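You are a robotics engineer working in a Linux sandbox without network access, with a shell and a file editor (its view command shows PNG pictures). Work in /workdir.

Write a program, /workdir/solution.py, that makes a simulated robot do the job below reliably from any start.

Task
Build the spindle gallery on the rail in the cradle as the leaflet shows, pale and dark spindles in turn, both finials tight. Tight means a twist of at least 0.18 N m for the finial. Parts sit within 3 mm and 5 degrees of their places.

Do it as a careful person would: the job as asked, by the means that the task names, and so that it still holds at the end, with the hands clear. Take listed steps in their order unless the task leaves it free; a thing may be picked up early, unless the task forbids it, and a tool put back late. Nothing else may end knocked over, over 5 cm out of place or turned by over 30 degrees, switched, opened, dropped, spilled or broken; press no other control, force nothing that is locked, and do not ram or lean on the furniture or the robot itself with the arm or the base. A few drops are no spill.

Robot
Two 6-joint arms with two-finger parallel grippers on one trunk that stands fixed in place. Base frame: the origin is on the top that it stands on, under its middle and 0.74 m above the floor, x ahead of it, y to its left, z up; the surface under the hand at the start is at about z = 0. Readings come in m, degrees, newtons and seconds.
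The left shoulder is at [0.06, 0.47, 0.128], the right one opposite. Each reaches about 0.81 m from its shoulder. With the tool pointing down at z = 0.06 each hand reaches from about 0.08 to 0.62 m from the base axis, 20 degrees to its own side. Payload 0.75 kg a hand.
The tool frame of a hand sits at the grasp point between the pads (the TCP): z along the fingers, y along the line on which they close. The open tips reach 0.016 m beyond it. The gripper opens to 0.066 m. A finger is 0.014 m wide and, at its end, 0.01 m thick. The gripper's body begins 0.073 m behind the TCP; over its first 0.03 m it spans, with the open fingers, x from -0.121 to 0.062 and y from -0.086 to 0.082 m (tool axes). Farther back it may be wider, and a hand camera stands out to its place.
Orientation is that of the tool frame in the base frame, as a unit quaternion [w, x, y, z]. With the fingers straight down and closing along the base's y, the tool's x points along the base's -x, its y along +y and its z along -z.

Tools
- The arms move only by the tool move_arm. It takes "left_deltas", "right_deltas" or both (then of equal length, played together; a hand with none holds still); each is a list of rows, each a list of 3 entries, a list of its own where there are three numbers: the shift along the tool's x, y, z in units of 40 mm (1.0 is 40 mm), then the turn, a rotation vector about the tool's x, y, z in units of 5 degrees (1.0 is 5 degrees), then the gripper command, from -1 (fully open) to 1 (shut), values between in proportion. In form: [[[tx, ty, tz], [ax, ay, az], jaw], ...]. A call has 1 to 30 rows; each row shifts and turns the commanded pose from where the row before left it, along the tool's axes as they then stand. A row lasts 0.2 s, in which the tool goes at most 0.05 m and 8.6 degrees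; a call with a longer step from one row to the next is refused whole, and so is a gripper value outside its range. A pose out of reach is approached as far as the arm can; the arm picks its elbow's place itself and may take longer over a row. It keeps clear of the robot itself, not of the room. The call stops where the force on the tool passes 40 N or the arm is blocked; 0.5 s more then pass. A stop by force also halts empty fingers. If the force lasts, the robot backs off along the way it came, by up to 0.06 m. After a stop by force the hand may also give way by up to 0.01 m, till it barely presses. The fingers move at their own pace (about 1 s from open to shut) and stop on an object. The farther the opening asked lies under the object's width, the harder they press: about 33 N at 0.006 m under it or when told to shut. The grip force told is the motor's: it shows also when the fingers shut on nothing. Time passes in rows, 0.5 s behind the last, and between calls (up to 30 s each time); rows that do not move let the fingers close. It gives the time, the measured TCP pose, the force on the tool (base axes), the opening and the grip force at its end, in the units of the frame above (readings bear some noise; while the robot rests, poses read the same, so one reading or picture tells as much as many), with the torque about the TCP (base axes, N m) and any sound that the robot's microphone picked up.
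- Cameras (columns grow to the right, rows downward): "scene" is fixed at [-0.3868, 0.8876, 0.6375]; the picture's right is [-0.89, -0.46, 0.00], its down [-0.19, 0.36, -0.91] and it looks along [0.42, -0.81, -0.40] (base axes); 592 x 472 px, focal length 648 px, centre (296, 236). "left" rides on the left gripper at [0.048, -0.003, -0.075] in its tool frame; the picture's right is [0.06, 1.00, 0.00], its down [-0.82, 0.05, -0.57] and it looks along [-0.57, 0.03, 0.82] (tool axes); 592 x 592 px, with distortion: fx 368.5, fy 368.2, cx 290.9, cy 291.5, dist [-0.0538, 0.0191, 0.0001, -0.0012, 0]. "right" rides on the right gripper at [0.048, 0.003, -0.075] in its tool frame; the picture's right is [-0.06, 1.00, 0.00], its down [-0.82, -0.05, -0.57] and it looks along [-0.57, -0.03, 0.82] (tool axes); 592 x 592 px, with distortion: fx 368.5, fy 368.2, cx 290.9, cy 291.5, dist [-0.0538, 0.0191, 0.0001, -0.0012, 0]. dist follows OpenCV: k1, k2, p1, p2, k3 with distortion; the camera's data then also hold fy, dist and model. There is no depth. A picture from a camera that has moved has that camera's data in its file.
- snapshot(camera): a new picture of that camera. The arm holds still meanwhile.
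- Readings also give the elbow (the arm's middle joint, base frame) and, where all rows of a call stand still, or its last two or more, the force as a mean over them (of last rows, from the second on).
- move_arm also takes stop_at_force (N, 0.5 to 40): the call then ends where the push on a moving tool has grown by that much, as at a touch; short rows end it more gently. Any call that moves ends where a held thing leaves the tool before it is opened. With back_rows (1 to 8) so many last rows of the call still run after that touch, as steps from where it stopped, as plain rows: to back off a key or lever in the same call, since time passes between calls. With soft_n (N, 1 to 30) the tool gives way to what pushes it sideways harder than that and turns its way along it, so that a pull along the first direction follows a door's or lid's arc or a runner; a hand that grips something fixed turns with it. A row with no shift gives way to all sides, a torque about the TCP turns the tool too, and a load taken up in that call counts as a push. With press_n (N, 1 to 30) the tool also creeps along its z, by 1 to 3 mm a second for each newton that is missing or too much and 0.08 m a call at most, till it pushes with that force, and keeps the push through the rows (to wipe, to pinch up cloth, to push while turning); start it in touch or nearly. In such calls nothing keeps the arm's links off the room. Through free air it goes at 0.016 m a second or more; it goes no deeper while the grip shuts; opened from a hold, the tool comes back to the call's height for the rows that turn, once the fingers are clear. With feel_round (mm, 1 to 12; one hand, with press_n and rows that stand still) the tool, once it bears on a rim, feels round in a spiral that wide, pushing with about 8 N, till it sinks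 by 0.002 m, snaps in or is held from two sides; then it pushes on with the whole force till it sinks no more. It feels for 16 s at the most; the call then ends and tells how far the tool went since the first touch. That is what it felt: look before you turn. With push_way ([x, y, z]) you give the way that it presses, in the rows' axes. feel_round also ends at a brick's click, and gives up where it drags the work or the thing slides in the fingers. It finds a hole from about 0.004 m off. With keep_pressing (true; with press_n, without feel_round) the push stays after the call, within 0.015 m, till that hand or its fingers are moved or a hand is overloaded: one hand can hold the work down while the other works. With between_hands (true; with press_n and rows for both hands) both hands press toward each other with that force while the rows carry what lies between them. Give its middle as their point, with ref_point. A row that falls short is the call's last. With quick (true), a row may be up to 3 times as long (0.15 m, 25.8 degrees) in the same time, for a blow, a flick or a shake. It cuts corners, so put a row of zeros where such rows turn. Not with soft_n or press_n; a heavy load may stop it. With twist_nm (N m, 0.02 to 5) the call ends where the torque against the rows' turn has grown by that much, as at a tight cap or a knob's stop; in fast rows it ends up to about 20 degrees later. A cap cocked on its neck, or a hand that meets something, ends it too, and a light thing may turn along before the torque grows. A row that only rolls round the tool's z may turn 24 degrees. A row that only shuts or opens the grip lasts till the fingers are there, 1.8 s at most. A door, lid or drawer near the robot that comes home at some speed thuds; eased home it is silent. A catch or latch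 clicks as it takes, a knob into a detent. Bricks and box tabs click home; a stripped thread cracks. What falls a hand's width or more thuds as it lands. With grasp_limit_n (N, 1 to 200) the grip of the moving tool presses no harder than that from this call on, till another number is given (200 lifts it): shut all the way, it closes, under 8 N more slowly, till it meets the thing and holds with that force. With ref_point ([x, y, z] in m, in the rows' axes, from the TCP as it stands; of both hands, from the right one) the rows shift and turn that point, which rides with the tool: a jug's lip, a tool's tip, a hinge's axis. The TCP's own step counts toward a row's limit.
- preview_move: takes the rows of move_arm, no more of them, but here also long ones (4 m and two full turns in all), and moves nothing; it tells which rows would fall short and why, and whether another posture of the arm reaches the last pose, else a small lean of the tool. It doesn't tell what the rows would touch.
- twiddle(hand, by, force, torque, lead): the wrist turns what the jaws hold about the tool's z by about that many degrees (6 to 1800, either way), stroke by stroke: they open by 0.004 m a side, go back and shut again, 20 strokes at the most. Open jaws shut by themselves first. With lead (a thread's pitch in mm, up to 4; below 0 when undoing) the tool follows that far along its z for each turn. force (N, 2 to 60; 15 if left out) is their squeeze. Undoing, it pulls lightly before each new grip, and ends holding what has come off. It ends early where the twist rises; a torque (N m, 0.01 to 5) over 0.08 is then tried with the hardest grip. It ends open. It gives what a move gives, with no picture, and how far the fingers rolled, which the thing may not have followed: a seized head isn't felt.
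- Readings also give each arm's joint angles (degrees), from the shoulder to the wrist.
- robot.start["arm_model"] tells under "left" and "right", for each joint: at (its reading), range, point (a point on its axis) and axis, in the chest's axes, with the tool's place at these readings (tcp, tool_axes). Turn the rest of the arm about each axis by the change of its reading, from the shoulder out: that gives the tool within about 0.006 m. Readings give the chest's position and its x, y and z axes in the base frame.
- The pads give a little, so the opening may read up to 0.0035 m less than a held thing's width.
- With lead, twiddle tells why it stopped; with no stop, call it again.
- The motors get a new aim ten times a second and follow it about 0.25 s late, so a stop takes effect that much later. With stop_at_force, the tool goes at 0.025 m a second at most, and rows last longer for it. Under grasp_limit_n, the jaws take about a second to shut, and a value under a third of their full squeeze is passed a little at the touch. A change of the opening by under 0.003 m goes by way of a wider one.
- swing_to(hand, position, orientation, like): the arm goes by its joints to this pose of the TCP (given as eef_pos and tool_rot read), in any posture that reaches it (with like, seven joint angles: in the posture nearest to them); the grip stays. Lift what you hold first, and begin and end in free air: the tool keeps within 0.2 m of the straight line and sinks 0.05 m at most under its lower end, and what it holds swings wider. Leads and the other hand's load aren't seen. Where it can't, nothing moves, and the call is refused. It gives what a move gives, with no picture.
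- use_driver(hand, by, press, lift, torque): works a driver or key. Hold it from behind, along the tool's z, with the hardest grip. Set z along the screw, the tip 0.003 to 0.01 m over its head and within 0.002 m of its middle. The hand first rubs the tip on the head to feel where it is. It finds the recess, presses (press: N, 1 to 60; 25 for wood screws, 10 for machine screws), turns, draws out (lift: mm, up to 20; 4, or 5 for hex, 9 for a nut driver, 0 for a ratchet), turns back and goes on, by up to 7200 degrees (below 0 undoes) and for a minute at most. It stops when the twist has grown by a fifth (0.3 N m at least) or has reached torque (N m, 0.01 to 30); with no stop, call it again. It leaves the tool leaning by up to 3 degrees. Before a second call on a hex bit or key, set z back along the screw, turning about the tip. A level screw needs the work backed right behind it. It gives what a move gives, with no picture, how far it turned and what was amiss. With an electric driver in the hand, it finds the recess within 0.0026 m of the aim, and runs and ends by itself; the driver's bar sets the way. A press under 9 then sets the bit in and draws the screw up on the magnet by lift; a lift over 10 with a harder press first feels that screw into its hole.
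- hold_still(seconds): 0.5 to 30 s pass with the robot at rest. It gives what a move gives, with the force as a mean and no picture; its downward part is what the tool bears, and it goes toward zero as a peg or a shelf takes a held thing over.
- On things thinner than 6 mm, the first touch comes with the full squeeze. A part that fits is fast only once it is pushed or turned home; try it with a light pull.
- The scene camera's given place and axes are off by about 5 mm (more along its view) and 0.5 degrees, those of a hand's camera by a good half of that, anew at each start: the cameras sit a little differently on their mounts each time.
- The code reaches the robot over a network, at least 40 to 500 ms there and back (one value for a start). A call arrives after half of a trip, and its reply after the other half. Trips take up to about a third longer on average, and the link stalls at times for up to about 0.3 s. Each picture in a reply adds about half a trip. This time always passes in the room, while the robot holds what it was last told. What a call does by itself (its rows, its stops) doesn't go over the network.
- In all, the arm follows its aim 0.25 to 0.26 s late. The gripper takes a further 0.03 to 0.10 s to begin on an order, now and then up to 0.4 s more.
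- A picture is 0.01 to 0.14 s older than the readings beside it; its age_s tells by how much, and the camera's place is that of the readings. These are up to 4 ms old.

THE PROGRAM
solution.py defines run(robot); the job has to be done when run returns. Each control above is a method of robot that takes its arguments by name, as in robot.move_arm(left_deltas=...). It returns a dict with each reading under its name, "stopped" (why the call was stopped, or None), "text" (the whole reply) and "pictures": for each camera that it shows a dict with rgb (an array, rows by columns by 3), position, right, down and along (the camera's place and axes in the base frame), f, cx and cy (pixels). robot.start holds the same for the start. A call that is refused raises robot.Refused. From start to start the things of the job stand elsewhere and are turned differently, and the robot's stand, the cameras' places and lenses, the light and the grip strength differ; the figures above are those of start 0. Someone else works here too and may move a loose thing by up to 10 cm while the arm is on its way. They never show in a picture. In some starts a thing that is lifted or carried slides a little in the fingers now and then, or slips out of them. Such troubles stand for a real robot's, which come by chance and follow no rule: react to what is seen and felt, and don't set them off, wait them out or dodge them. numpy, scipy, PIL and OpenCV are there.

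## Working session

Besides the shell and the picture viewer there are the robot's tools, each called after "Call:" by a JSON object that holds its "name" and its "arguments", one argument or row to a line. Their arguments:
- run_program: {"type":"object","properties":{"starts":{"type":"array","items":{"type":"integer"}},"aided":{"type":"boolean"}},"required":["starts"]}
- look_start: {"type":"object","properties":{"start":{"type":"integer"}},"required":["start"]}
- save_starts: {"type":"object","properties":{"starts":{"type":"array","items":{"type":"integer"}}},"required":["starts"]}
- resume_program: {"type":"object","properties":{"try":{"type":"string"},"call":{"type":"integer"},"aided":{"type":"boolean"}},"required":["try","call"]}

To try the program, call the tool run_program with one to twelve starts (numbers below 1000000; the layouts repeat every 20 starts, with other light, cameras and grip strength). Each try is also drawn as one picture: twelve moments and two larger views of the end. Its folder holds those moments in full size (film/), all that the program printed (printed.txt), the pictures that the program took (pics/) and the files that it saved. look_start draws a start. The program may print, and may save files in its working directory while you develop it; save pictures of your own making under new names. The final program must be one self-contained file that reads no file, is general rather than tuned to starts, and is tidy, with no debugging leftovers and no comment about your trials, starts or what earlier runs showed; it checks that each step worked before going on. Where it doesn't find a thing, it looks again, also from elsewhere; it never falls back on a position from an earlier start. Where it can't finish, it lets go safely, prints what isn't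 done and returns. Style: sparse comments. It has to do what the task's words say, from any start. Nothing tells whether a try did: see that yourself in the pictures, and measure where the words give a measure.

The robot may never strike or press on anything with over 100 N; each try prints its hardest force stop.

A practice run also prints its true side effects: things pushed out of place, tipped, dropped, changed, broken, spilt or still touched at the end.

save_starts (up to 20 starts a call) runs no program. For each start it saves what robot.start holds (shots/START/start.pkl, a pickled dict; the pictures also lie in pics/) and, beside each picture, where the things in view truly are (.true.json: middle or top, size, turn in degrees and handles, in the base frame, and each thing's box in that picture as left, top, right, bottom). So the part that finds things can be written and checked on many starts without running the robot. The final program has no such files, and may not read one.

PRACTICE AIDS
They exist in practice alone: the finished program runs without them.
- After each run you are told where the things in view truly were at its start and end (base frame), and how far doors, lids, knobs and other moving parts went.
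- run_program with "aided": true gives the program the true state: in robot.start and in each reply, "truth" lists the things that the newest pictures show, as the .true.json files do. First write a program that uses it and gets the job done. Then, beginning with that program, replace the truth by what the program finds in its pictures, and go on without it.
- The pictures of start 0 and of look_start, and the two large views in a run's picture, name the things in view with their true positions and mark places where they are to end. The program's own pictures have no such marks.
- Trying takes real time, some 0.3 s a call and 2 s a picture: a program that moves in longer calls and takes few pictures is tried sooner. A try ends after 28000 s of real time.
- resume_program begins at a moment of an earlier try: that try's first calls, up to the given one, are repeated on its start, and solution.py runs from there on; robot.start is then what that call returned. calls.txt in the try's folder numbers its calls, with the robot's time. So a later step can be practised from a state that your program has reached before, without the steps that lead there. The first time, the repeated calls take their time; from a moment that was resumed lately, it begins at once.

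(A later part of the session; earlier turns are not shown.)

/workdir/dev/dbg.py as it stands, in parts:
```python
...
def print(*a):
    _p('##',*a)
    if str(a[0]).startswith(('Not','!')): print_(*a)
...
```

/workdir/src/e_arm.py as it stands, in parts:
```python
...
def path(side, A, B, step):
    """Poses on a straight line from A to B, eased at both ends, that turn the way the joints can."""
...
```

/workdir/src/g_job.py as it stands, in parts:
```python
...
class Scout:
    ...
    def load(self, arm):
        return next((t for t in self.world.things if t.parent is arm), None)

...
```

View /workdir/runs/016_start51/film.png

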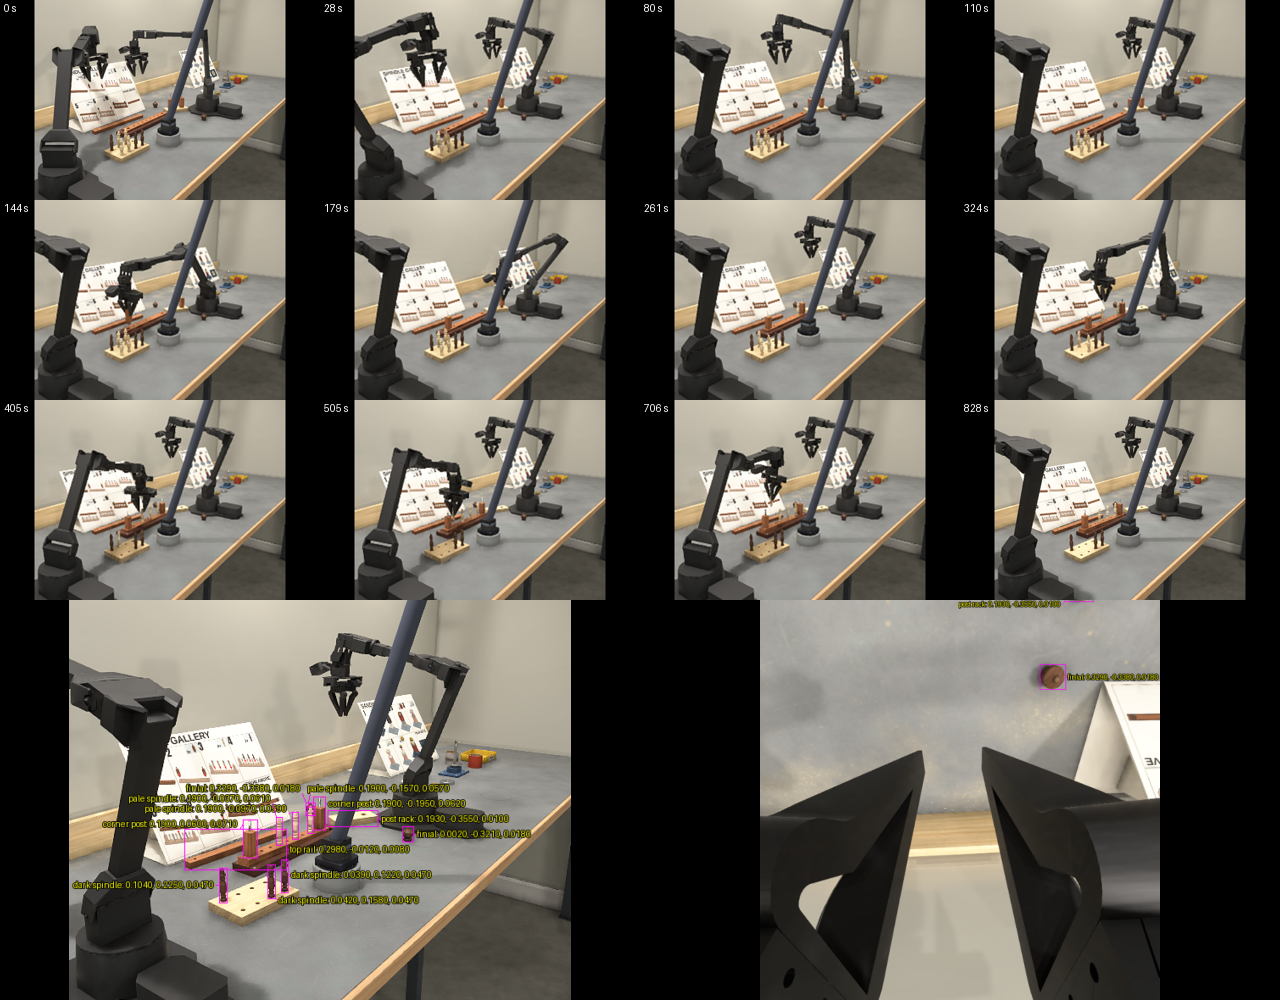

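```bash
cd /workdir && sed -n 433,530p runs/016_start51/dbg.txt | cut -c1-230
```

```text
##   hover [[-1.6, -0.2, 18.1]]
   send l 1  -> [186.4  -2.4  81.1] F [-1.0, 0.8, 1.9] w 12.4 
look 89 left t 433.6 at [186.4  -2.6  81.2] w 12.4
   fit 89 pale held 0.7 [0.7 0.7] 114 step [-0.13  0.09  0.15  0.25 -0.07 -0.  ] sd [0.17 0.04 0.3  0.09 0.24 0.16] local [ -1.47  -0.32 -10.44   0.12  -0.98   0.07]
   fit 89 pale held 0.72 [0.72 0.69] 113 step [-0.3   0.13  0.46  0.41 -0.22  0.01] sd [0.24 0.05 0.45 0.11 0.29 0.5 ] local [ -1.65  -0.24 -10.14   0.33  -1.14   0.09]
   fit 89 rail  0.93 [0.95 0.83] 634 step [-0.16  0.1  -0.06  0.02 -0.03 -0.02] sd [0.14 0.08 0.16 0.05 0.07 0.03]
##   hover [[2.4, 0.5, 15.6]]
   send l 1  -> [186.1  -0.7  80.7] F [-1.2, 3.6, 0.1] w 12.4 
look 90 left t 436.3 at [186.   -0.5  80.9] w 12.4
   fit 90 pale held 0.67 [0.67 0.69] 114 step [-0.06  0.07  0.08  0.15 -0.05 -0.  ] sd [0.16 0.04 0.28 0.09 0.23 0.17] local [ -1.52  -0.28 -10.37   0.24  -1.03   0.07]
   fit 90 pale held 0.7 [0.7 0.7] 113 step [-0.1   0.07  0.42  0.33  0.11  0.01] sd [0.25 0.05 0.47 0.11 0.29 0.5 ] local [ -1.57  -0.25 -10.03   0.44  -0.88   0.09]
   fit 90 rail  0.93 [0.95 0.83] 632 step [ 0.14  0.14  0.01  0.   -0.05  0.  ] sd [0.13 0.08 0.15 0.05 0.07 0.03]
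##   hover [[0.0, -0.2, 15.3]]
   send l 16 {'stop_at_force': 14} -> [185.9   0.6  67.3] F [-0.4, 1.9, -1.0] w 12.4 stopped in row 14 (left hand): the force on the tool changed by as much as was asked; the commanded pose now lies on the row's lin
look 91 left t 441.8 at [185.8   0.5  67.7] w 12.4
   fit 91 pale held 0.74 [0.74 0.73] 115 step [ 0.05  0.03  0.05  0.06 -0.11 -0.  ] sd [0.16 0.04 0.26 0.09 0.21 0.17] local [ -1.48  -0.26 -10.32   0.29  -1.13   0.07]
   fit 91 pale held 0.74 [0.74 0.73] 115 step [ 0.02  0.05  0.1   0.11 -0.15 -0.01] sd [0.25 0.05 0.43 0.11 0.29 0.5 ] local [ -1.5   -0.23 -10.27   0.35  -1.18   0.06]
   fit 91 rail  0.86 [0.93 0.76] 607 step [ 0.5   0.06  0.09 -0.08 -0.07  0.06] sd [0.13 0.07 0.17 0.05 0.07 0.03]
##   pushed [[-0.8, -0.5, 2.0]] False
   send l 5 {'stop_at_force': 14} -> [186.1  -0.   69. ] F [-1.0, 4.1, 1.1] w 12.4 
look 92 left t 445.3 at [186.2  -0.1  69.2] w 12.4
   fit 92 pale held 0.74 [0.74 0.72] 114 step [ 0.02  0.    0.03  0.05 -0.01  0.  ] sd [0.16 0.04 0.26 0.09 0.21 0.18] local [ -1.46  -0.26 -10.29   0.33  -1.15   0.07]
   fit 92 pale held 0.74 [0.74 0.71] 113 step [ 0.02  0.    0.05  0.1  -0.02  0.02] sd [0.24 0.05 0.43 0.11 0.28 0.5 ] local [ -1.47  -0.26 -10.27   0.38  -1.16   0.09]
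   fit 92 rail  0.88 [0.93 0.78] 606 step [ 0.11  0.13  0.18 -0.11 -0.02 -0.01] sd [0.12 0.07 0.16 0.05 0.07 0.03]
##   pushed [[-0.7, -0.3, 3.5]] True
## ! retry pale [[-0.7, -0.3, 3.5]]
   send l 4  -> [188.3  -2.7 104.9] F [0.5, 1.6, -2.3] w 12.4 
look 93 left t 448.6 at [188.3  -2.7 105.7] w 12.4
   fit 93 pale held 0.7 [0.7  0.67] 117 step [-0.    0.04 -0.04  0.12  0.18 -0.  ] sd [0.16 0.04 0.27 0.09 0.23 0.19] local [ -1.46  -0.24 -10.33   0.42  -0.97   0.07]
   fit 93 pale held 0.68 [0.68 0.66] 118 step [ 0.22  0.06 -0.5   0.25  0.4  -0.01] sd [0.26 0.04 0.46 0.11 0.29 0.5 ] local [ -1.23  -0.2  -10.78   0.57  -0.74   0.07]
   fit 93 rail  0.79 [0.92 0.69] 641 step [ 0.32 -0.18  0.09 -0.02  0.03 -0.04] sd [0.16 0.09 0.21 0.06 0.08 0.03]
   send l 3  -> [187.1  -2.7  94.8] F [1.4, -2.6, 2.9] w 12.4 
look 94 left t 451.5 at [187.1  -2.7  94.6] w 12.4
   fit 94 pale held 0.68 [0.68 0.67] 114 step [-0.   -0.01  0.03  0.02  0.08  0.  ] sd [0.16 0.04 0.27 0.09 0.23 0.19] local [ -1.47  -0.25 -10.3    0.44  -0.89   0.07]
   fit 94 pale held 0.72 [0.72 0.74] 110 step [-0.09 -0.01  0.14 -0.01 -0.02  0.02] sd [0.26 0.05 0.47 0.11 0.31 0.5 ] local [ -1.56  -0.25 -10.19   0.41  -0.99   0.09]
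   fit 94 rail  0.83 [0.94 0.73] 645 step [-0.12  0.06 -0.13 -0.    0.06 -0.02] sd [0.14 0.08 0.19 0.06 0.08 0.03]
##   hover [[1.9, 0.9, 29.3]]
   send l 2  -> [185.7  -0.2  80.2] F [0.0, -0.8, 2.5] w 12.4 
look 95 left t 454.3 at [185.8  -0.1  79.5] w 12.4
   fit 95 pale held 0.72 [0.72 0.72] 111 step [ 0.02 -0.02 -0.01  0.01  0.01  0.  ] sd [0.16 0.04 0.27 0.09 0.23 0.2 ] local [ -1.45  -0.26 -10.31   0.44  -0.88   0.07]
   fit 95 pale held 0.73 [0.73 0.73] 111 step [ 0.05 -0.02 -0.07  0.01  0.06  0.01] sd [0.25 0.05 0.47 0.11 0.29 0.5 ] local [ -1.41  -0.27 -10.37   0.45  -0.83   0.08]
   fit 95 rail  0.9 [0.94 0.8 ] 624 step [-0.2  -0.   -0.1   0.01  0.01  0.01] sd [0.13 0.08 0.17 0.05 0.07 0.03]
##   hover [[-0.7, -0.5, 14.2]]
   send l 15 {'stop_at_force': 14} -> [186.7  -0.2  67.3] F [-1.0, 0.8, -0.4] w 12.4 stopped in row 15 (left hand): the force on the tool changed by as much as was asked; the commanded pose now lies on the row's lin
look 96 left t 459.9 at [186.8  -0.1  67.4] w 12.4
   fit 96 pale held 0.76 [0.77 0.66] 116 step [ 0.03 -0.    0.01 -0.   -0.14  0.01] sd [0.15 0.04 0.26 0.09 0.22 0.2 ] local [ -1.42  -0.26 -10.3    0.44  -1.01   0.08]
   fit 96 pale held 0.73 [0.74 0.63] 113 step [ 0.03  0.    0.04 -0.   -0.21  0.03] sd [0.24 0.05 0.43 0.11 0.3  0.5 ] local [ -1.43  -0.25 -10.27   0.44  -1.09   0.1 ]
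   fit 96 rail  0.95 [0.95 0.86] 607 step [-0.46 -0.22  0.15  0.03  0.04  0.03] sd [0.12 0.07 0.17 0.05 0.07 0.03]
##   pushed [[-0.7, 0.0, 1.8]] False
   send l 5 {'stop_at_force': 14} -> [186.4   0.6  68.4] F [-0.7, 1.8, 1.9] w 12.4 
look 97 left t 463.1 at [186.6   0.1  68.4] w 12.4
   fit 97 pale held 0.8 [0.8  0.76] 115 step [ 0.01 -0.01 -0.01 -0.01 -0.01  0.  ] sd [0.15 0.04 0.25 0.09 0.2  0.21] local [ -1.41  -0.26 -10.3    0.43  -1.03   0.08]
   fit 97 pale held 0.79 [0.79 0.75] 115 step [-0.03 -0.01  0.06 -0.02 -0.06  0.03] sd [0.24 0.05 0.42 0.11 0.28 0.5 ] local [ -1.45  -0.27 -10.24   0.42  -1.08   0.1 ]
   fit 97 rail  0.89 [0.92 0.79] 609 step [ 0.26  0.17 -0.06  0.1  -0.05  0.02] sd [0.12 0.07 0.16 0.05 0.07 0.03]
##   pushed [[-0.5, 0.3, 2.9]] True
## ! retry pale [[-0.5, 0.3, 2.9]]
   send l 4  -> [186.9  -0.1 102.7] F [0.1, 0.7, -3.9] w 12.4 
look 98 left t 466.4 at [186.7  -0.1 103. ] w 12.4
   fit 98 pale held 0.61 [0.61 0.56] 116 step [-0.05  0.   -0.04  0.01  0.04  0.  ] sd [0.16 0.04 0.27 0.09 0.24 0.22] local [ -1.46  -0.26 -10.34   0.44  -0.98   0.08]
   fit 98 pale held 0.61 [0.61 0.55] 117 step [-0.04  0.01 -0.11  0.01  0.04  0.  ] sd [0.26 0.05 0.51 0.12 0.31 0.5 ] local [ -1.46  -0.25 -10.42   0.44  -0.98   0.08]
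   fit 98 rail  0.86 [0.94 0.76] 634 step [ 0.35 -0.22 -0.11  0.04 -0.03  0.02] sd [0.17 0.09 0.22 0.06 0.08 0.03]
   send l 3  -> [186.5  -2.9  93.7] F [0.1, -1.5, 2.8] w 12.4 
look 99 left t 469.4 at [186.6  -3.   93.6] w 12.4
   fit 99 pale held 0.68 [0.68 0.71] 115 step [ 0.01 -0.    0.06  0.01  0.15  0.  ] sd [0.16 0.04 0.26 0.09 0.22 0.22] local [ -1.45  -0.26 -10.29   0.45  -0.84   0.08]
   fit 99 pale held 0.69 [0.69 0.73] 112 step [-0.01 -0.01  0.15  0.02  0.19  0.02] sd [0.25 0.05 0.44 0.11 0.29 0.5 ] local [ -1.47  -0.27 -10.19   0.46  -0.79   0.1 ]
   fit 99 rail  0.83 [0.93 0.73] 653 step [-0.18 -0.04  0.15  0.04  0.04 -0.01] sd [0.14 0.08 0.18 0.06 0.08 0.03]
##   hover [[2.3, 0.3, 28.1]]
   send l 2  -> [186.2  -2.5  80. ] F [0.0, -1.1, 2.0] w 12.4 
look 100 left t 472.2 at [186.1  -2.3  79.5] w 12.4
   fit 100 pale held 0.73 [0.73 0.74] 113 step [-0.02  0.01 -0.06  0.   -0.06  0.  ] sd [0.16 0.04 0.27 0.09 0.23 0.23] local [ -1.46  -0.25 -10.34   0.45  -0.9    0.09]
   fit 100 pale held 0.72 [0.72 0.73] 114 step [ 0.03  0.01 -0.17  0.02 -0.04  0.01] sd [0.26 0.05 0.47 0.11 0.3  0.5 ] local [ -1.41  -0.24 -10.46   0.47  -0.88   0.1 ]
   fit 100 rail  0.89 [0.94 0.79] 630 step [ 0.04  0.2  -0.14  0.05 -0.02  0.  ] sd [0.14 0.08 0.16 0.05 0.07 0.03]
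##   hover [[1.9, 0.1, 14.1]]
   send l 15 {'stop_at_force': 14} -> [186.5  -0.8  67.3] F [-1.4, 5.2, -1.4] w 12.4 stopped in row 14 (left hand): the force on the tool changed by as much as was asked; the commanded pose now lies on the row's lin
look 101 left t 477.6 at [186.4  -0.5  67.5] w 12.4
   fit 101 pale held 0.75 [0.75 0.73] 117 step [-0.01 -0.03  0.04 -0.02  0.23  0.  ] sd [0.15 0.04 0.25 0.09 0.21 0.23] local [ -1.47  -0.27 -10.31   0.43  -0.68   0.09]
   fit 101 pale held 0.78 [0.78 0.75] 116 step [-0.04 -0.04  0.16 -0.06  0.28  0.03] sd [0.24 0.05 0.4  0.11 0.28 0.5 ] local [ -1.5   -0.3  -10.18   0.39  -0.62   0.11]
   fit 101 rail  0.94 [0.95 0.84] 608 step [-0.31 -0.11  0.13 -0.03  0.01  0.06] sd [0.12 0.07 0.16 0.05 0.07 0.03]
##   pushed [[-0.7, 0.1, 2.0]] False
   send l 5 {'stop_at_force': 14} -> [186.9  -1.1  68.2] F [-2.1, 6.4, 1.5] w 12.4 
look 102 left t 480.9 at [187.   -1.2  68.4] w 12.4
   fit 102 pale held 0.75 [0.75 0.72] 114 step [-0.01 -0.01  0.01 -0.04 -0.04  0.  ] sd [0.15 0.04 0.26 0.09 0.22 0.24] local [ -1.48  -0.27 -10.3    0.4   -0.72   0.09]
   fit 102 pale held 0.77 [0.77 0.74] 114 step [-0.03 -0.01 -0.01 -0.07 -0.12  0.01] sd [0.24 0.05 0.43 0.11 0.28 0.5 ] local [ -1.5   -0.28 -10.32   0.36  -0.8    0.1 ]
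   fit 102 rail  0.92 [0.92 0.82] 612 step [-0.63 -0.02  0.16  0.07 -0.02  0.01] sd [0.11 0.07 0.15 0.05 0.06 0.03]
##   pushed [[-0.2, 0.3, 3.0]] True
## ! retry pale [[-0.2, 0.3, 3.0]]
   send l 4  -> [187.6  -2.1 105.4] F [-0.4, 1.1, -3.0] w 12.4 
look 103 left t 483.9 at [187.6  -2.1 105.9] w 12.4
   fit 103 pale held 0.64 [0.64 0.65] 116 step [-0.05  0.04 -0.01  0.07  0.11  0.  ] sd [0.16 0.04 0.27 0.09 0.23 0.24] local [ -1.52  -0.25 -10.31   0.46  -0.61   0.09]
   fit 103 pale held 0.64 [0.64 0.65] 114 step [-0.1   0.05  0.04  0.1   0.13  0.  ] sd [0.26 0.05 0.47 0.11 0.3  0.5 ] local [ -1.58  -0.23 -10.26   0.51  -0.59   0.1 ]
   fit 103 rail  0.86 [0.93 0.76] 622 step [-0.17 -0.11 -0.15  0.03 -0.03 -0.04] sd [0.16 0.09 0.21 0.06 0.08 0.03]
   send l 3  -> [188.   -1.8  95.7] F [0.3, -2.1, 2.2] w 12.4 
look 104 left t 486.8 at [187.9  -1.8  95.1] w 12.4
   fit 104 pale held 0.7 [0.7  0.67] 111 step [-0.03 -0.01  0.09  0.08  0.12  0.  ] sd [0.16 0.04 0.28 0.09 0.24 0.25] local [ -1.55  -0.26 -10.23   0.52  -0.5    0.1 ]
   fit 104 pale held 0.73 [0.73 0.67] 114 step [-0.27 -0.01  0.55  0.18 -0.03  0.01] sd [0.25 0.04 0.47 0.1  0.3  0.5 ] local [-1.8  -0.27 -9.76  0.63 -0.64  0.11]
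   fit 104 rail  0.85 [0.94 0.75] 633 step [-0.11  0.11 -0.05  0.03 -0.03  0.  ] sd [0.15 0.08 0.19 0.06 0.07 0.03]
##   hover [[1.4, 1.5, 29.8]]
   send l 2  -> [185.9   0.4  81.9] F [1.5, -1.1, 2.1] w 12.4 
```

```bash
cd /workdir && grep -n "##" runs/016_start51/dbg.txt | sed -n 70,140p | cut -c1-200; cat dev/mont.py
```

```text
619:##   pushed [[-0.5, -0.2, 2.1]] False
625:##   pushed [[-0.1, 0.4, 2.3]] False
631:##   pushed [[-0.0, 0.2, 2.1]] True
632:## ! retry pale [[-0.0, 0.2, 2.1]]
637:## ! shifted 122 pale held 0.62 [-1.3  2.2 -2.3 -0.2  6.4  0. ]
640:## ! Trouble: the rail is not where it was expected
654:## ! shifted 124 pale held 0.78 [ 1.7 -2.   1.4  0.  -5.3  0. ]
662:##   hover [[1.7, -0.9, 18.7]]
668:##   hover [[1.6, 0.2, 14.9]]
674:##   hover [[1.3, 0.7, 15.4]]
680:##   hover [[1.7, 0.7, 14.7]]
686:##   hover [[1.3, -0.2, 14.8]]
691:## ! shifted 130 pale held 0.8 [0.1 0.  1.4 0.1 6.3 0. ]
693:##   pushed [[2.7, -0.4, 13.9]] True
694:## ! retry pale [[2.7, -0.4, 13.9]]
706:##   hover [[0.1, -0.6, 17.0]]
712:##   hover [[-0.4, 0.3, 11.6]]
717:## ! shifted 134 pale held 0.74 [-2.   0.1  1.9 -0.1 -1.7 -0. ]
719:##   pushed [[-0.9, 0.1, 2.2]] False
726:##   pushed [[-0.4, 0.6, 4.4]] True
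727:## ! retry pale [[-0.4, 0.6, 4.4]]
738:##   hover [[4.4, -0.6, 26.2]]
744:##   hover [[2.6, -0.5, 17.7]]
750:##   hover [[3.0, 0.8, 14.7]]
756:##   hover [[1.6, 1.0, 12.9]]
762:##   hover [[2.9, -0.6, 18.2]]
768:##   pushed [[3.6, -2.4, 10.9]] False
769:## ! retry pale [[3.6, -2.4, 10.9]]
780:##   hover [[-0.8, 0.4, 28.8]]
786:##   hover [[-0.2, -0.2, 16.8]]
792:##   hover [[-1.3, -0.3, 14.1]]
799:## ! Trouble: the rail is not where it was expected
814:##   hover [[0.2, 1.2, 19.9]]
820:##   hover [[0.2, -0.5, 15.1]]
826:##   pushed [[-0.9, -0.6, 6.5]] False
832:##   pushed [[-0.5, -0.4, 9.5]] False
833:## ! retry pale [[-0.5, -0.4, 9.5]]
844:##   hover [[-2.6, -2.7, 24.0]]
850:##   hover [[-0.3, -0.4, 15.3]]
857:## ! Trouble: the rail is not where it was expected
868:## ! Trouble: the rail is not where it was expected
879:## ! Trouble: the rail is not where it was expected
890:## ! Trouble: the rail is not where it was expected
899:## ! shifted 165 pale held 0.62 [-3.6 -0.1  4.1  0.1 -3.4 -0. ]
902:## ! Trouble: the rail is not where it was expected
918:##   hover [[2.2, -0.4, 20.3]]
924:##   hover [[1.9, -0.3, 19.1]]
930:##   hover [[2.5, -0.4, 18.8]]
937:##   hover [[2.3, -0.1, 18.6]]
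943:##   hover [[1.8, 0.1, 18.3]]
950:## ! shifted 173 pale held 0.7 [-2.  -0.1  6.6  0.3  3.1 -0. ]
952:##   pushed [[2.2, 0.1, 19.0]] True
953:## ! retry pale [[2.2, 0.1, 19.0]]
960:## ! Trouble: the rail is not where it was expected
978:## ! shifted 176 pale held 0.54 [ 0.2  0.2 -3.3 -0.2 -2.7 -0. ]
981:## ! Trouble: the rail is not where it was expected
983:## Not done: pale
984:## Not done: dark
985:## Not done: dark
986:## Not done: dark
987:## Not done: top rail
988:## Not done: finial
989:## Not done: finial
import sys
from PIL import Image
def mont(files,out,cols=3,rot=False,scale=1):
    ims=[Image.open(f).convert('RGB') if isinstance(f,str) else Image.fromarray(f) for f in files]
    if rot: ims=[i.rotate(180) for i in ims]
    if scale!=1: ims=[i.resize((int(i.width*scale),int(i.height*scale)),Image.LANCZOS) for i in ims]
    w=max(i.width for i in ims);h=max(i.height for i in ims)
    cols=min(cols,len(ims))
    W=Image.new('RGB',(w*cols,h*((len(ims)+cols-1)//cols)))
    for k,i in enumerate(ims): W.paste(i,(w*(k%cols),h*(k//cols)))
    W.save(out)
if __name__=='__main__':
    mont(sys.argv[3:],sys.argv[1],int(sys.argv[2]),True)
```

```bash
cd /workdir && grep -h -o "the force on the tool changed.*" -r runs/0*/calls.txt runs/0*/printed.txt 2>/dev/null | cut -c1-420 | sed 's/[0-9.]\+/N/g' | sort | uniq -c | sort -rn | head -8; head -c 600 runs/016_start51/calls.txt
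```

```text
1 1.4 s move_arm
2 2.8 s move_arm
3 6.8 s move_arm
4 9.9 s move_arm
5 10.3 s snapshot
6 13.7 s move_arm
7 14.1 s snapshot
8 16.5 s move_arm
9 16.8 s snapshot
10 19.0 s move_arm
11 19.4 s snapshot
12 23.4 s move_arm
13 27.6 s move_arm
14 28.0 s snapshot
15 31.2 s move_arm
16 31.6 s snapshot
17 33.9 s move_arm
18 34.3 s snapshot
19 36.4 s move_arm
20 36.9 s snapshot
21 50.3 s move_arm
22 55.1 s move_arm
23 55.4 s snapshot
24 61.0 s move_arm
25 66.2 s move_arm
26 66.5 s snapshot
27 72.3 s move_arm
28 76.0 s move_arm
29 76.4 s snapshot
30 79.7 s move_arm
31 80.1 s snapshot
32 85.0 s move_arm
33 88
```

```bash
cd /workdir && grep -n "##" runs/016_start66/dbg.txt | awk '/top rail/{f=1} f' | cut -c1-200 | head -70
```

```text
594:## top rail right 0.5 lean 0 [ 0.  0. 91.]
630:##   hover [[1.4, -1.5, 37.8], [1.4, -0.9, 38.8]]
636:##   hover [[1.7, 1.1, 31.0], [1.7, 0.5, 33.7]]
642:##   hover [[-1.9, 0.7, 30.2], [-2.0, -0.3, 27.0]]
648:##   hover [[0.7, 0.7, 30.1], [0.7, 1.7, 30.3]]
653:##   hover [[0.6, -0.3, 32.6], [0.6, -0.9, 33.8]]
659:##   pushed [[0.4, 0.8, 19.2], [0.4, 0.8, 19.0]] True
665:##   pushed [[1.2, -0.6, -1.1], [1.2, -0.2, -0.9]] True
672:##   confirm top rail 0.7584985524799457 [ 0.  -0.1 -0.7  0.  -0.2  0. ]
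673:## finial right 8.1 lean 0 [300.   0.  18.]
702:## finial left 0.1 lean 0 [128.   0. 117.]
730:##   hover [[-0.9, 1.1, 20.6]]
735:##   hover [[-0.2, -0.0, 15.8]]
740:## ! shifted 150 finial held 0.8 [-0.2  0.   2.9 -0.2  1.3  0. ]
742:##   pushed [[1.9, -0.1, 4.2]] True
749:##   finial at 4.85 hand off [ 4.  -0.5  8.6 -0.4 -0.3 -0. ]
755:##   finial at 4.6 hand off [ 0.1 -1.7  0.7 -0.  -0.2 -0. ]
763:##   finial at 4.41 hand off [ 1.2 -0.9  7.8  0.  -0.4  0. ]
769:##   finial at 4.06 hand off [-0.8 -0.8  1.7 -0.1 -0.2 -0. ]
777:##   finial at 3.69 hand off [-1.2 -0.2 10.3 -0.1 -0.4 -0. ]
783:##   finial at 3.41 hand off [-1.4  0.   5.4 -0.1 -0.5 -0. ]
789:##   finial at 3.3 hand off [ 0.1  1.3 -0.  -0.2 -0.2 -0. ]
797:##   finial at 2.8 hand off [ 0.3 -0.2  2.8 -0.4 -0.3 -0. ]
803:##   finial at 2.71 hand off [ 0.4 -0.3  0.3  0.1 -0.   0. ]
811:##   finial at 1.96 hand off [ 1.1 -0.7  2.9  0.1 -0.2  0. ]
817:##   finial at 1.69 hand off [ 0.8 -0.9  1.1  0.   0.  -0. ]
825:##   finial at 1.22 hand off [ 0.3 -0.3  3.8 -0.1 -0.3 -0. ]
831:##   finial at 0.93 hand off [ 0.4 -0.2  0.1 -0.2  0.1  0. ]
839:##   finial at 0.44 hand off [ 0.4  0.6  3.4 -0.2 -0.2 -0. ]
845:##   finial at 0.22 hand off [ 0.4 -0.3  0.5  0.1 -0.1  0. ]
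853:##   finial at -0.34 hand off [ 0.5 -0.9  1.5  0.1 -0.   0. ]
856:##   tight [0.02, 0.0, 0.02] -38.2 stopped in row 25 (left hand): the held thing left the tool; the commanded pose is now the measured one
860:## finial right 0.0 lean 0 [-128.    0.  117.]
885:## ! Trouble: the rail is not where it was expected
895:## ! Trouble: the rail is not where it was expected
909:## ! shifted 177 finial held 0.84 [-0.2 -0.1  0.6 -0.6  4.1 -0. ]
911:##   hover [[-1.7, 0.1, 25.4]]
916:## ! shifted 178 finial held 0.8 [-0.3  0.   0.5 -1.   6.2 -0. ]
918:##   hover [[-2.1, -0.8, 25.4]]
923:## ! shifted 179 finial held 0.69 [-1.7 -0.1  3.  -0.5  5.8 -0. ]
925:##   hover [[-1.9, -1.2, 26.4]]
930:## ! shifted 180 finial held 0.68 [-1.8 -0.3  6.2 -0.7  4.7  0. ]
933:## ! Trouble: the rail is not where it was expected
938:## ! Trouble: there is no place to leave the finial
943:## ! Trouble: there is no place to leave the finial
948:## ! Trouble: there is no place to leave the finial
953:## ! Trouble: there is no place to leave the finial
958:## ! Trouble: there is no place to leave the finial
963:## ! Trouble: there is no place to leave the finial
965:## Not done: finial
```

View /workdir/runs/016_start66/film.png

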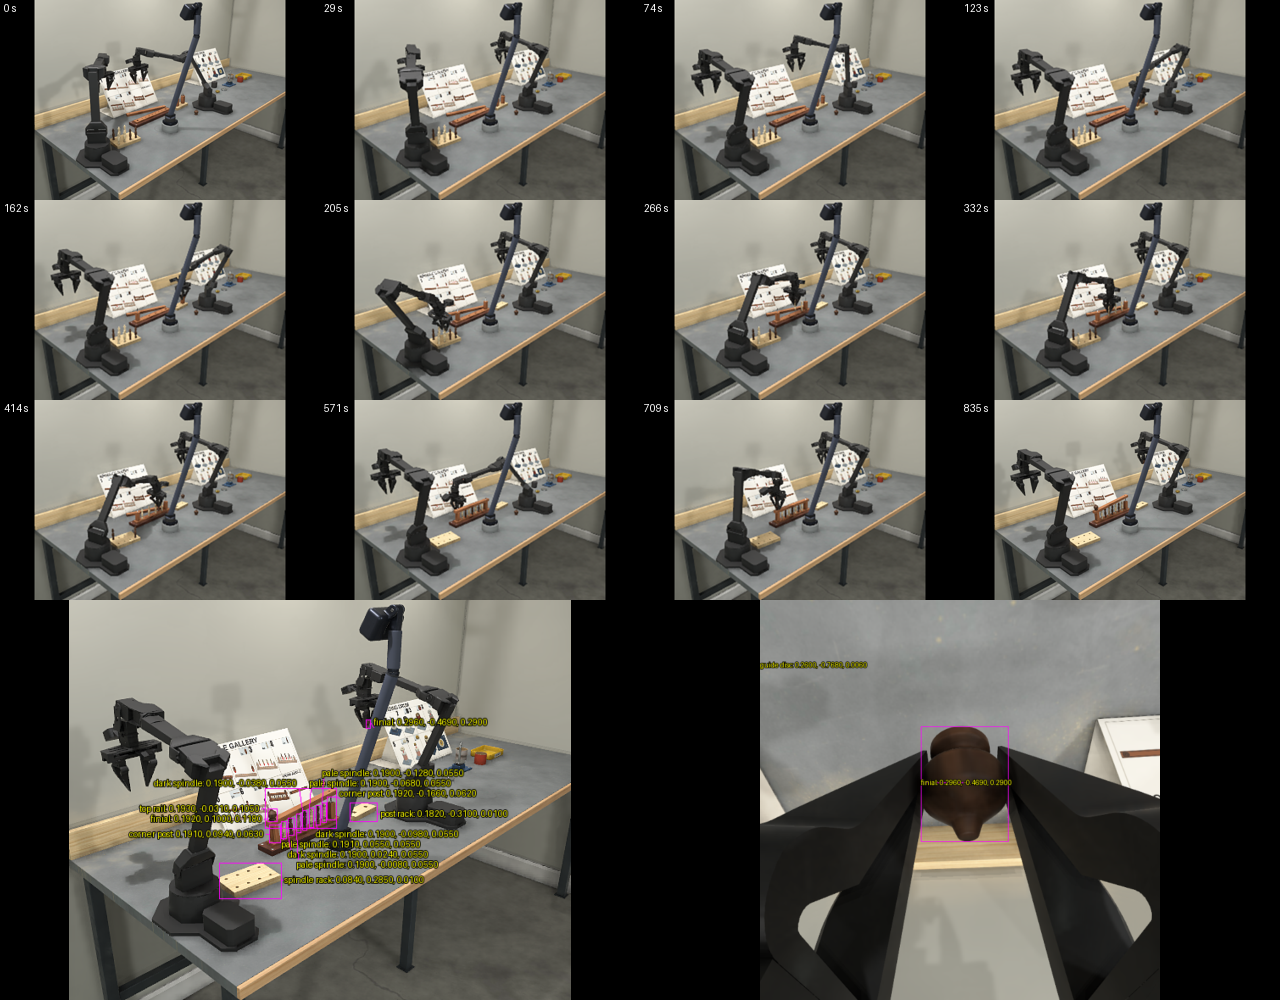

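```bash
cd /workdir && sed -n 836,935p runs/016_start66/dbg.txt | cut -c1-220
```

```text
look 164 left t 708.8 at [192.1  91.  126.5] w 37.6
   fit 164 rail  0.95 [0.95 0.93] 279 step [-0.35 -0.09  0.15 -0.04  0.02 -0.  ] sd [0.24 0.15 0.3  0.05 0.12 0.07]
   fit 164 finial  0.9 [0.9  0.94] 84 step [-0.11  0.04 -0.54 -0.01  0.03  0.  ] sd [0.11 0.05 0.18 0.14 0.15 0.13]
##   finial at 0.44 hand off [ 0.4  0.6  3.4 -0.2 -0.2 -0. ]
   send l 2  -> [192.6  92.  140.5] F [-0.3, -0.5, -3.6] w 37.6 
   send l 2  -> [192.9  91.4 129. ] F [0.3, 0.1, 3.1] w 37.6 
look 165 left t 711.8 at [192.7  91.2 129.2] w 37.6
   fit 165 rail  0.95 [0.95 0.92] 276 step [ 0.01  0.18  0.12 -0.03 -0.01  0.  ] sd [0.24 0.15 0.29 0.05 0.12 0.07]
   fit 165 finial  0.89 [0.89 0.93] 83 step [-0.12 -0.06 -0.21 -0.    0.03 -0.  ] sd [0.11 0.05 0.19 0.14 0.15 0.13]
##   finial at 0.22 hand off [ 0.4 -0.3  0.5  0.1 -0.1  0. ]
   send l 1 {'grasp_limit_n': 15} -> [193.2  91.3 128.5] F [-0.9, 3.3, 1.9] w 26.7 
   roll 300 {'twist_nm': 0.08, 'grasp_limit_n': 15, 'sink': 0.8} q5 117.6 T [0.01, -0.01, -0.17] F [-1.3, 0.7, -1.2] w 26.6 stopped in row 13 (left hand): the torque grew by the amount asked; the commanded pose is now th
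   send l 1  -> [193.4  90.9 127.4] F [-0.2, 0.5, -1.4] w 37.8 
   roll -267 {} q5 -149.8 T [0.09, 0.09, 0.04] F [0.1, -1.4, 1.7] w 37.8 
look 166 left t 722.7 at [193.5  91.  127.5] w 37.8
   fit 166 rail  0.95 [0.95 0.92] 274 step [-0.22 -0.15  0.02  0.03  0.02  0.05] sd [0.25 0.15 0.3  0.05 0.12 0.07]
   fit 166 finial  0.89 [0.89 0.95] 82 step [-0.18  0.02 -0.65  0.    0.04 -0.  ] sd [0.11 0.05 0.19 0.13 0.15 0.13]
##   finial at -0.34 hand off [ 0.5 -0.9  1.5  0.1 -0.   0. ]
   send l 1 {'grasp_limit_n': 200} -> [193.5  91.  127.6] F [-0.9, 1.2, 0.1] w 26.3 
   roll 140 {'step': 5, 'twist_nm': 0.27} q5 -38.2 T [0.02, 0.0, 0.02] F [-0.1, 1.5, -0.4] w 0.0 stopped in row 25 (left hand): the held thing left the tool; the commanded pose is now the measured 
##   tight [0.02, 0.0, 0.02] -38.2 stopped in row 25 (left hand): the held thing left the tool; the commanded pose is now the measured one
   send l 4 {'stop_at_force': 12} -> [195.1  88.4 126.2] F [1.6, -1.4, 1.4] w 0.0 
   send l 1  -> [195.7  89.5 126.1] F [-0.8, 2.5, 0.0] w 47.6 
   send l 4  -> [195.2  88.7 178.6] F [0.0, -0.6, -3.9] w 47.6 
## finial right 0.0 lean 0 [-128.    0.  117.]
   send l 17  -> [300.2 470.1 290.5] F [-3.9, -0.1, -3.5] w 47.6 
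   send r 24  -> [  21.3 -287.3  143.7] F [-0.1, 0.7, 2.9] w 41.6 
   send r 1  -> [  21.1 -288.2  142.3] F [0.3, 0.0, 2.5] w 47.3 
look 167 right t 750.2 at [  22.2 -288.8  141.4] w 47.3
   fit 167 finial  0.97 [0.97 0.97] 61 step [ 1.68  1.3  -0.25  0.09  0.14 -0.11] sd [0.24 0.1  0.86 0.4  0.43 1.28]
   send r 7  -> [  19.9 -286.5   65.6] F [0.5, 0.1, 3.6] w 47.3 
look 168 right t 752.8 at [  19.9 -286.9   65.3] w 47.3
   fit 168 finial  0.99 [0.99 0.99] 74 step [ 0.37 -0.81  0.31 -0.03 -0.25 -0.07] sd [0.16 0.06 0.35 0.33 0.38 1.28]
   send r 2  -> [  21.1 -285.8   42.2] F [0.3, 0.5, 3.1] w 47.3 
look 169 right t 754.3 at [  21.  -285.5   41.1] w 47.3
   fit 169 finial  1.0 [1. 1.] 82 step [ 0.39 -0.61 -0.15 -0.01 -0.15  0.02] sd [0.13 0.05 0.21 0.27 0.33 1.2 ]
   send r 1  -> [  21.7 -285.9   29.9] F [-0.3, 0.9, 3.0] w 47.3 
look 170 right t 755.8 at [  21.7 -286.1   30.2] w 47.3
   fit 170 finial  1.0 [1. 1.] 90 step [ 0.18  0.05  0.33 -0.   -0.14 -0.03] sd [0.11 0.04 0.16 0.22 0.29 1.13]
   send r 1 {'grasp_limit_n': 200} -> [  21.9 -286.3   29.3] F [0.9, -1.2, 10.3] w 26.6 
   send r 3  -> [  22.5 -288.    44.4] F [1.2, 1.4, -4.8] w 26.6 
   send r 3  -> [  22.6 -288.8   78.2] F [0.1, 0.3, -4.6] w 26.6 
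look 171 right t 760.2 at [  22.5 -288.8   79.1] w 26.6
   fit 171 finial held 0.92 [0.92 0.99] 89 step [ 0.24 -0.06 -0.29  0.11 -0.28 -0.  ] sd [0.16 0.06 0.2  0.44 0.54 0.13] local [  0.81  -0.06 -11.6    0.12  -0.39  -0.23]
   send r 13  -> [ 193.3 -168.8  161.3] F [-2.9, -5.0, -2.7] w 26.6 
look 172 right t 764.2 at [ 193.8 -168.2  161.2] w 26.6
   fit 172 finial held 0.85 [0.85 0.83] 89 step [-0.14  0.07  0.16 -0.18 -0.18 -0.  ] sd [0.13 0.05 0.17 0.32 0.45 0.14] local [  0.68  -0.01 -11.46  -0.06  -0.57  -0.23]
   fit 172 rail  0.41 [0.41 0.41] 464 step [ 0.13 -1.39  3.31 -0.62 -0.21 -0.11] sd [0.16 0.24 0.62 0.16 0.13 0.09]
   fit 172 rail  0.46 [0.46 0.44] 469 step [ 0.08 -1.9   3.07 -1.18 -0.12 -0.28] sd [0.17 0.2  0.55 0.12 0.14 0.07]
## ! Trouble: the rail is not where it was expected
   send r 4  -> [ 194.3 -167.9  200.7] F [0.2, 0.3, -3.3] w 26.6 
   send r 21  -> [ 161.  -145.2  300. ] F [-1.3, -3.2, -1.7] w 26.6 
look 173 right t 772.3 at [ 161.1 -145.2  299.9] w 26.6
   fit 173 rail  0.31 [0.47 0.21] 663 step [ -0.21  -1.94 -13.44  -0.11   1.07  -0.08] sd [0.67 0.31 1.81 0.23 0.26 0.11]
   send r 20  -> [ 193.2 -167.2  160.3] F [-0.2, 0.8, 3.5] w 26.6 
look 174 right t 778.6 at [ 193.2 -167.1  160.1] w 26.6
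   fit 174 finial held 0.85 [0.85 0.88] 89 step [ 0.01 -0.    0.02  0.06  0.04 -0.  ] sd [0.12 0.05 0.16 0.27 0.41 0.15] local [  0.69  -0.01 -11.44  -0.    -0.53  -0.23]
   fit 174 rail  0.49 [0.49 0.5 ] 360 step [ 0.01 -2.13  2.46 -0.22  0.21 -0.33] sd [0.16 0.21 0.71 0.27 0.15 0.08]
   fit 174 rail  0.49 [0.49 0.51] 359 step [-0.   -2.14  2.41 -0.21  0.24 -0.34] sd [0.15 0.21 0.68 0.29 0.14 0.08]
## ! Trouble: the rail is not where it was expected
   send r 4  -> [ 192.6 -168.8  201.1] F [-0.1, 0.2, -3.8] w 26.6 
   send r 18  -> [ 161.7 -147.2  299.6] F [-0.4, -3.4, -2.8] w 26.6 
look 175 right t 786.1 at [ 161.7 -147.   299.7] w 26.6
   fit 175 rail  0.59 [0.61 0.49] 671 step [-0.77 -0.13  2.35  0.03 -0.1  -0.05] sd [0.41 0.23 1.27 0.21 0.27 0.09]
   send r 18  -> [ 193.7 -167.7  161.8] F [-0.4, 1.0, 2.9] w 26.6 
look 176 right t 791.9 at [ 193.5 -167.7  161.7] w 26.6
   fit 176 finial held 0.78 [0.78 0.81] 89 step [ 0.07 -0.02 -0.06  0.04  0.   -0.  ] sd [0.13 0.05 0.17 0.26 0.44 0.16] local [  0.75  -0.02 -11.49   0.04  -0.53  -0.23]
   fit 176 finial held 0.78 [0.78 0.82] 89 step [ 0.08 -0.03 -0.11  0.12 -0.04 -0.02] sd [0.22 0.06 0.25 0.42 0.73 0.49] local [  0.77  -0.04 -11.54   0.11  -0.58  -0.25]
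   fit 176 rail  0.65 [0.65 0.63] 272 step [-0.4  -1.52  2.87  0.11  0.18 -0.13] sd [0.18 0.36 1.3  0.15 0.38 0.15]
   send r 2  -> [ 191.9 -166.5  153.3] F [0.8, -0.8, 11.4] w 26.6 
look 177 right t 794.5 at [ 191.6 -166.   153.2] w 26.6
   fit 177 finial held 0.68 [0.68 0.74] 90 step [-0.26 -0.04  0.17  0.    0.3  -0.01] sd [0.15 0.05 0.17 0.26 0.52 0.16] local [  0.51  -0.05 -11.34   0.04  -0.24  -0.23]
   fit 177 finial held 0.84 [0.84 0.95] 97 step [-0.24 -0.12  0.6  -0.64  4.09 -0.02] sd [0.17 0.06 0.21 0.39 0.36 0.49] local [  0.5   -0.14 -10.89  -0.58   3.56  -0.25]
## ! shifted 177 finial held 0.84 [-0.2 -0.1  0.6 -0.6  4.1 -0. ]
   fit 177 rail  0.61 [0.61 0.58] 276 step [ 0.17  0.05 -0.32  0.    0.01 -0.02] sd [0.16 0.27 1.1  0.14 0.34 0.11]
##   hover [[-1.7, 0.1, 25.4]]
   send r 2  -> [ 192.2 -166.1  152.6] F [0.5, 2.5, 10.4] w 26.6 
look 178 right t 796.9 at [ 192.2 -166.4  152.9] w 26.6
   fit 178 finial held 0.61 [0.61 0.57] 98 step [-0.22 -0.01 -0.1   0.13  0.07  0.02] sd [0.17 0.06 0.18 0.37 0.5  0.49] local [  0.3   -0.14 -10.96  -0.46   3.62  -0.23]
   fit 178 finial held 0.8 [0.8  0.85] 101 step [-0.29  0.05  0.52 -1.02  6.24 -0.  ] sd [0.2  0.05 0.21 0.27 0.38 0.5 ] local [  0.25  -0.08 -10.36  -1.57   9.8   -0.25]
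## ! shifted 178 finial held 0.8 [-0.3  0.   0.5 -1.   6.2 -0. ]
   fit 178 rail  0.59 [0.59 0.53] 300 step [ 0.19 -0.16 -0.56  0.03  0.33 -0.04] sd [0.2  0.24 0.9  0.13 0.25 0.11]
##   hover [[-2.1, -0.8, 25.4]]
   send r 2  -> [ 193.2 -166.8  150.4] F [0.2, -1.3, 15.2] w 26.6 
look 179 right t 799.7 at [ 193.4 -166.8  150.4] w 26.6
   fit 179 finial held 0.35 [0.35 0.41] 101 step [ 0.23 -0.04  0.65 -0.01 -0.31  0.02] sd [0.23 0.07 0.2  0.27 0.5  0.49] local [  0.25  -0.08 -10.36  -1.57   9.8   -0.25]
   fit 179 finial held 0.69 [0.69 0.81] 109 step [-1.72 -0.07  3.04 -0.51  5.84 -0.02] sd [0.22 0.05 0.2  0.23 0.43 0.5 ] local [-0.93 -0.06 -7.08 -2.06 15.63 -0.3 ]
## ! shifted 179 finial held 0.69 [-1.7 -0.1  3.  -0.5  5.8 -0. ]
   fit 179 rail  0.57 [0.57 0.5 ] 349 step [ 0.47 -0.49 -0.01  0.01 -0.14 -0.08] sd [0.15 0.21 0.84 0.13 0.23 0.1 ]
##   hover [[-1.9, -1.2, 26.4]]
   send r 2  -> [ 193.5 -165.7  144.7] F [2.6, -1.5, 17.1] w 26.7 
look 180 right t 802.3 at [ 193.4 -165.8  144.9] w 26.7
   fit 180 finial held 0.29 [0.29 0.23] 110 step [ 0.52 -0.01  0.12 -0.05 -0.24  0.  ] sd [0.23 0.08 0.24 0.25 0.55 0.5 ] local [-0.93 -0.06 -7.08 -2.06 15.63 -0.3 ]
   fit 180 finial held 0.68 [0.68 0.83] 120 step [-1.79 -0.26  6.24 -0.75  4.7   0.01] sd [0.23 0.05 0.15 0.22 0.64 0.5 ] local [-0.97 -0.08 -0.59 -2.78 20.33 -0.28]
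## ! shifted 180 finial held 0.68 [-1.8 -0.3  6.2 -0.7  4.7  0. ]
   fit 180 rail  0.51 [0.57 0.41] 384 step [-0.19 -0.61  0.61  0.07 -0.11 -0.13] sd [0.18 0.17 0.73 0.13 0.2  0.09]
   fit 180 rail  0.52 [0.58 0.42] 394 step [-0.3  -0.74  1.43  0.35 -0.18 -0.28] sd [0.22 0.22 0.77 0.19 0.25 0.11]
## ! Trouble: the rail is not where it was expected
   send r 5  -> [ 190.6 -166.1  187.6] F [0.3, 0.4, -4.7] w 26.8 
   send r 17  -> [ 163.4 -144.5  284.9] F [-1.3, -5.9, -4.5] w 26.8 
```

```bash
cd /workdir && for f in runs/01[0-6]_start*/dbg.txt; do grep -H "roll 140" $f | sed 's/runs.//; s/.dbg.txt://; s/(left hand)//; s/(right hand)//' | cut -c1-175; done; grep -h "stop_at_force" runs/016_start51/dbg.txt | head -0; python - <<'E'
import pickle
s=pickle.load(open('shots/0/start.pkl','rb')) if __import__('os').path.exists('shots/0/start.pkl') else None
print(s and [k for k in s])
E
```

```text
013_start41   roll 140 {'step': 5, 'twist_nm': 0.27} q5 -125.7 T [-0.12, -0.11, -0.01] F [-1.2, 4.0, 0.0] w 26.4 stopped in row 6 : the torque grew by the amount asked; the co
013_start41   roll 140 {'step': 5, 'twist_nm': 0.27} q5 -123.0 T [-0.09, 0.05, -0.28] F [0.3, 2.0, -0.5] w 26.3 stopped in row 8 : the torque grew by the amount asked; the com
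013_start43   roll 140 {'step': 5, 'twist_nm': 0.27} q5 -130.8 T [0.09, 0.09, 0.01] F [0.0, -0.5, 1.6] w 26.2 stopped in row 5 : the torque grew by the amount asked; the comma
013_start43   roll 140 {'step': 5, 'twist_nm': 0.27} q5 -110.8 T [-0.19, 0.09, -0.21] F [-0.1, -0.8, 1.4] w 26.3 stopped in row 9 : the torque grew by the amount asked; the co
013_start45   roll 140 {'step': 5, 'twist_nm': 0.27} q5 -116.5 T [0.03, -0.11, -0.06] F [0.4, 0.0, 0.6] w 26.5 stopped in row 9 : the torque grew by the amount asked; the comm
013_start45   roll 140 {'step': 5, 'twist_nm': 0.27} q5 -115.2 T [-0.02, 0.02, -0.31] F [-0.3, 0.9, -0.2] w 26.4 stopped in row 8 : the torque grew by the amount asked; the co
013_start54   roll 140 {'step': 5, 'twist_nm': 0.27} q5 -127.7 T [0.08, -0.04, -0.05] F [-0.7, 0.6, 0.0] w 26.4 stopped in row 6 : the torque grew by the amount asked; the com
013_start54   roll 140 {'step': 5, 'twist_nm': 0.27} q5 -130.7 T [-0.24, 0.05, -0.2] F [0.5, 1.8, 3.5] w 26.2 stopped in row 5 : the torque grew by the amount asked; the comma
016_start44   roll 140 {'step': 5, 'twist_nm': 0.27} q5 -124.7 T [-0.04, -0.12, 0.01] F [-2.1, 1.9, -0.8] w 26.3 stopped in row 7 : the torque grew by the amount asked; the co
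016_start44   roll 140 {'step': 5, 'twist_nm': 0.27} q5 -118.9 T [0.06, -0.04, -0.21] F [-0.1, -1.0, 0.4] w 26.7 stopped in row 8 : the torque grew by the amount asked; the co
016_start48   roll 140 {'step': 5, 'twist_nm': 0.27} q5 -113.5 T [-0.06, -0.05, -0.01] F [-2.4, 2.5, 0.4] w 26.2 stopped in row 9 : the torque grew by the amount asked; the co
016_start48   roll 140 {'step': 5, 'twist_nm': 0.27} q5 -113.0 T [0.09, -0.13, -0.31] F [-1.8, -0.9, -2.8] w 26.4 stopped in row 9 : the torque grew by the amount asked; the c
016_start49   roll 140 {'step': 5, 'twist_nm': 0.27} q5 -117.6 T [0.08, 0.01, -0.02] F [-0.9, 0.7, -0.5] w 26.4 stopped in row 8 : the torque grew by the amount asked; the com
016_start49   roll 140 {'step': 5, 'twist_nm': 0.27} q5 -135.6 T [0.11, -0.04, -0.2] F [-1.7, -0.9, -1.5] w 26.2 stopped in row 4 : the torque grew by the amount asked; the co
016_start50   roll 140 {'step': 5, 'twist_nm': 0.27} q5 -139.5 T [0.25, 0.1, -0.04] F [2.7, -5.6, 4.3] w 26.3 stopped in row 4 : the torque grew by the amount asked; the comma
016_start50   roll 140 {'step': 5, 'twist_nm': 0.27} q5 -121.9 T [-0.02, -0.01, -0.3] F [-0.3, 0.7, -0.2] w 26.5 stopped in row 8 : the torque grew by the amount asked; the co
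016_start60   roll 140 {'step': 5, 'twist_nm': 0.27} q5 -124.6 T [0.0, 0.05, -0.2] F [0.5, 0.8, 0.0] w 26.4 stopped in row 7 : the torque grew by the amount asked; the command
016_start60   roll 140 {'step': 5, 'twist_nm': 0.27} q5 -121.6 T [0.1, -0.15, -0.25] F [-1.3, -1.3, -0.2] w 26.3 stopped in row 7 : the torque grew by the amount asked; the co
016_start62   roll 140 {'step': 5, 'twist_nm': 0.27} q5 -132.5 T [0.0, -0.09, -0.07] F [0.4, 0.5, 0.7] w 26.2 stopped in row 5 : the torque grew by the amount asked; the comma
016_start62   roll 140 {'step': 5, 'twist_nm': 0.27} q5 -113.2 T [-0.11, 0.07, -0.19] F [-0.7, -0.9, 1.2] w 26.4 stopped in row 9 : the torque grew by the amount asked; the co
016_start66   roll 140 {'step': 5, 'twist_nm': 0.27} q5 -38.2 T [0.02, 0.0, 0.02] F [-0.1, 1.5, -0.4] w 0.0 stopped in row 25 : the held thing left the tool; the commanded pos
016_start67   roll 140 {'step': 5, 'twist_nm': 0.27} q5 -124.3 T [-0.03, 0.08, -0.19] F [0.5, -0.4, 0.6] w 26.4 stopped in row 8 : the torque grew by the amount asked; the com
016_start67   roll 140 {'step': 5, 'twist_nm': 0.27} q5 -131.5 T [0.07, -0.01, -0.21] F [-0.7, -0.5, -0.9] w 26.3 stopped in row 5 : the torque grew by the amount asked; the c
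016_start74   roll 140 {'step': 5, 'twist_nm': 0.27} q5 -125.5 T [0.14, 0.04, -0.01] F [1.1, -1.4, 2.2] w 26.5 stopped in row 6 : the torque grew by the amount asked; the comm
016_start74   roll 140 {'step': 5, 'twist_nm': 0.27} q5 -130.6 T [-0.18, 0.04, -0.22] F [0.5, 0.4, 1.8] w 26.3 stopped in row 5 : the torque grew by the amount asked; the comm
['stopped', 'text', 'clock', 'left_eef_pos', 'left_tool_rot', 'left_ft_force', 'left_ft_torque', 'left_width', 'left_grasp_force', 'left_joint angles', 'left_elbow', 'right_eef_pos', 'right_tool_rot', 'right_ft_force', 'right_ft_torque', 'right_width', 'right_grasp_force', 'right_joint angles', 'right_elbow', 'chest position', 'chest axes', 'pictures', 'arm_model']
```

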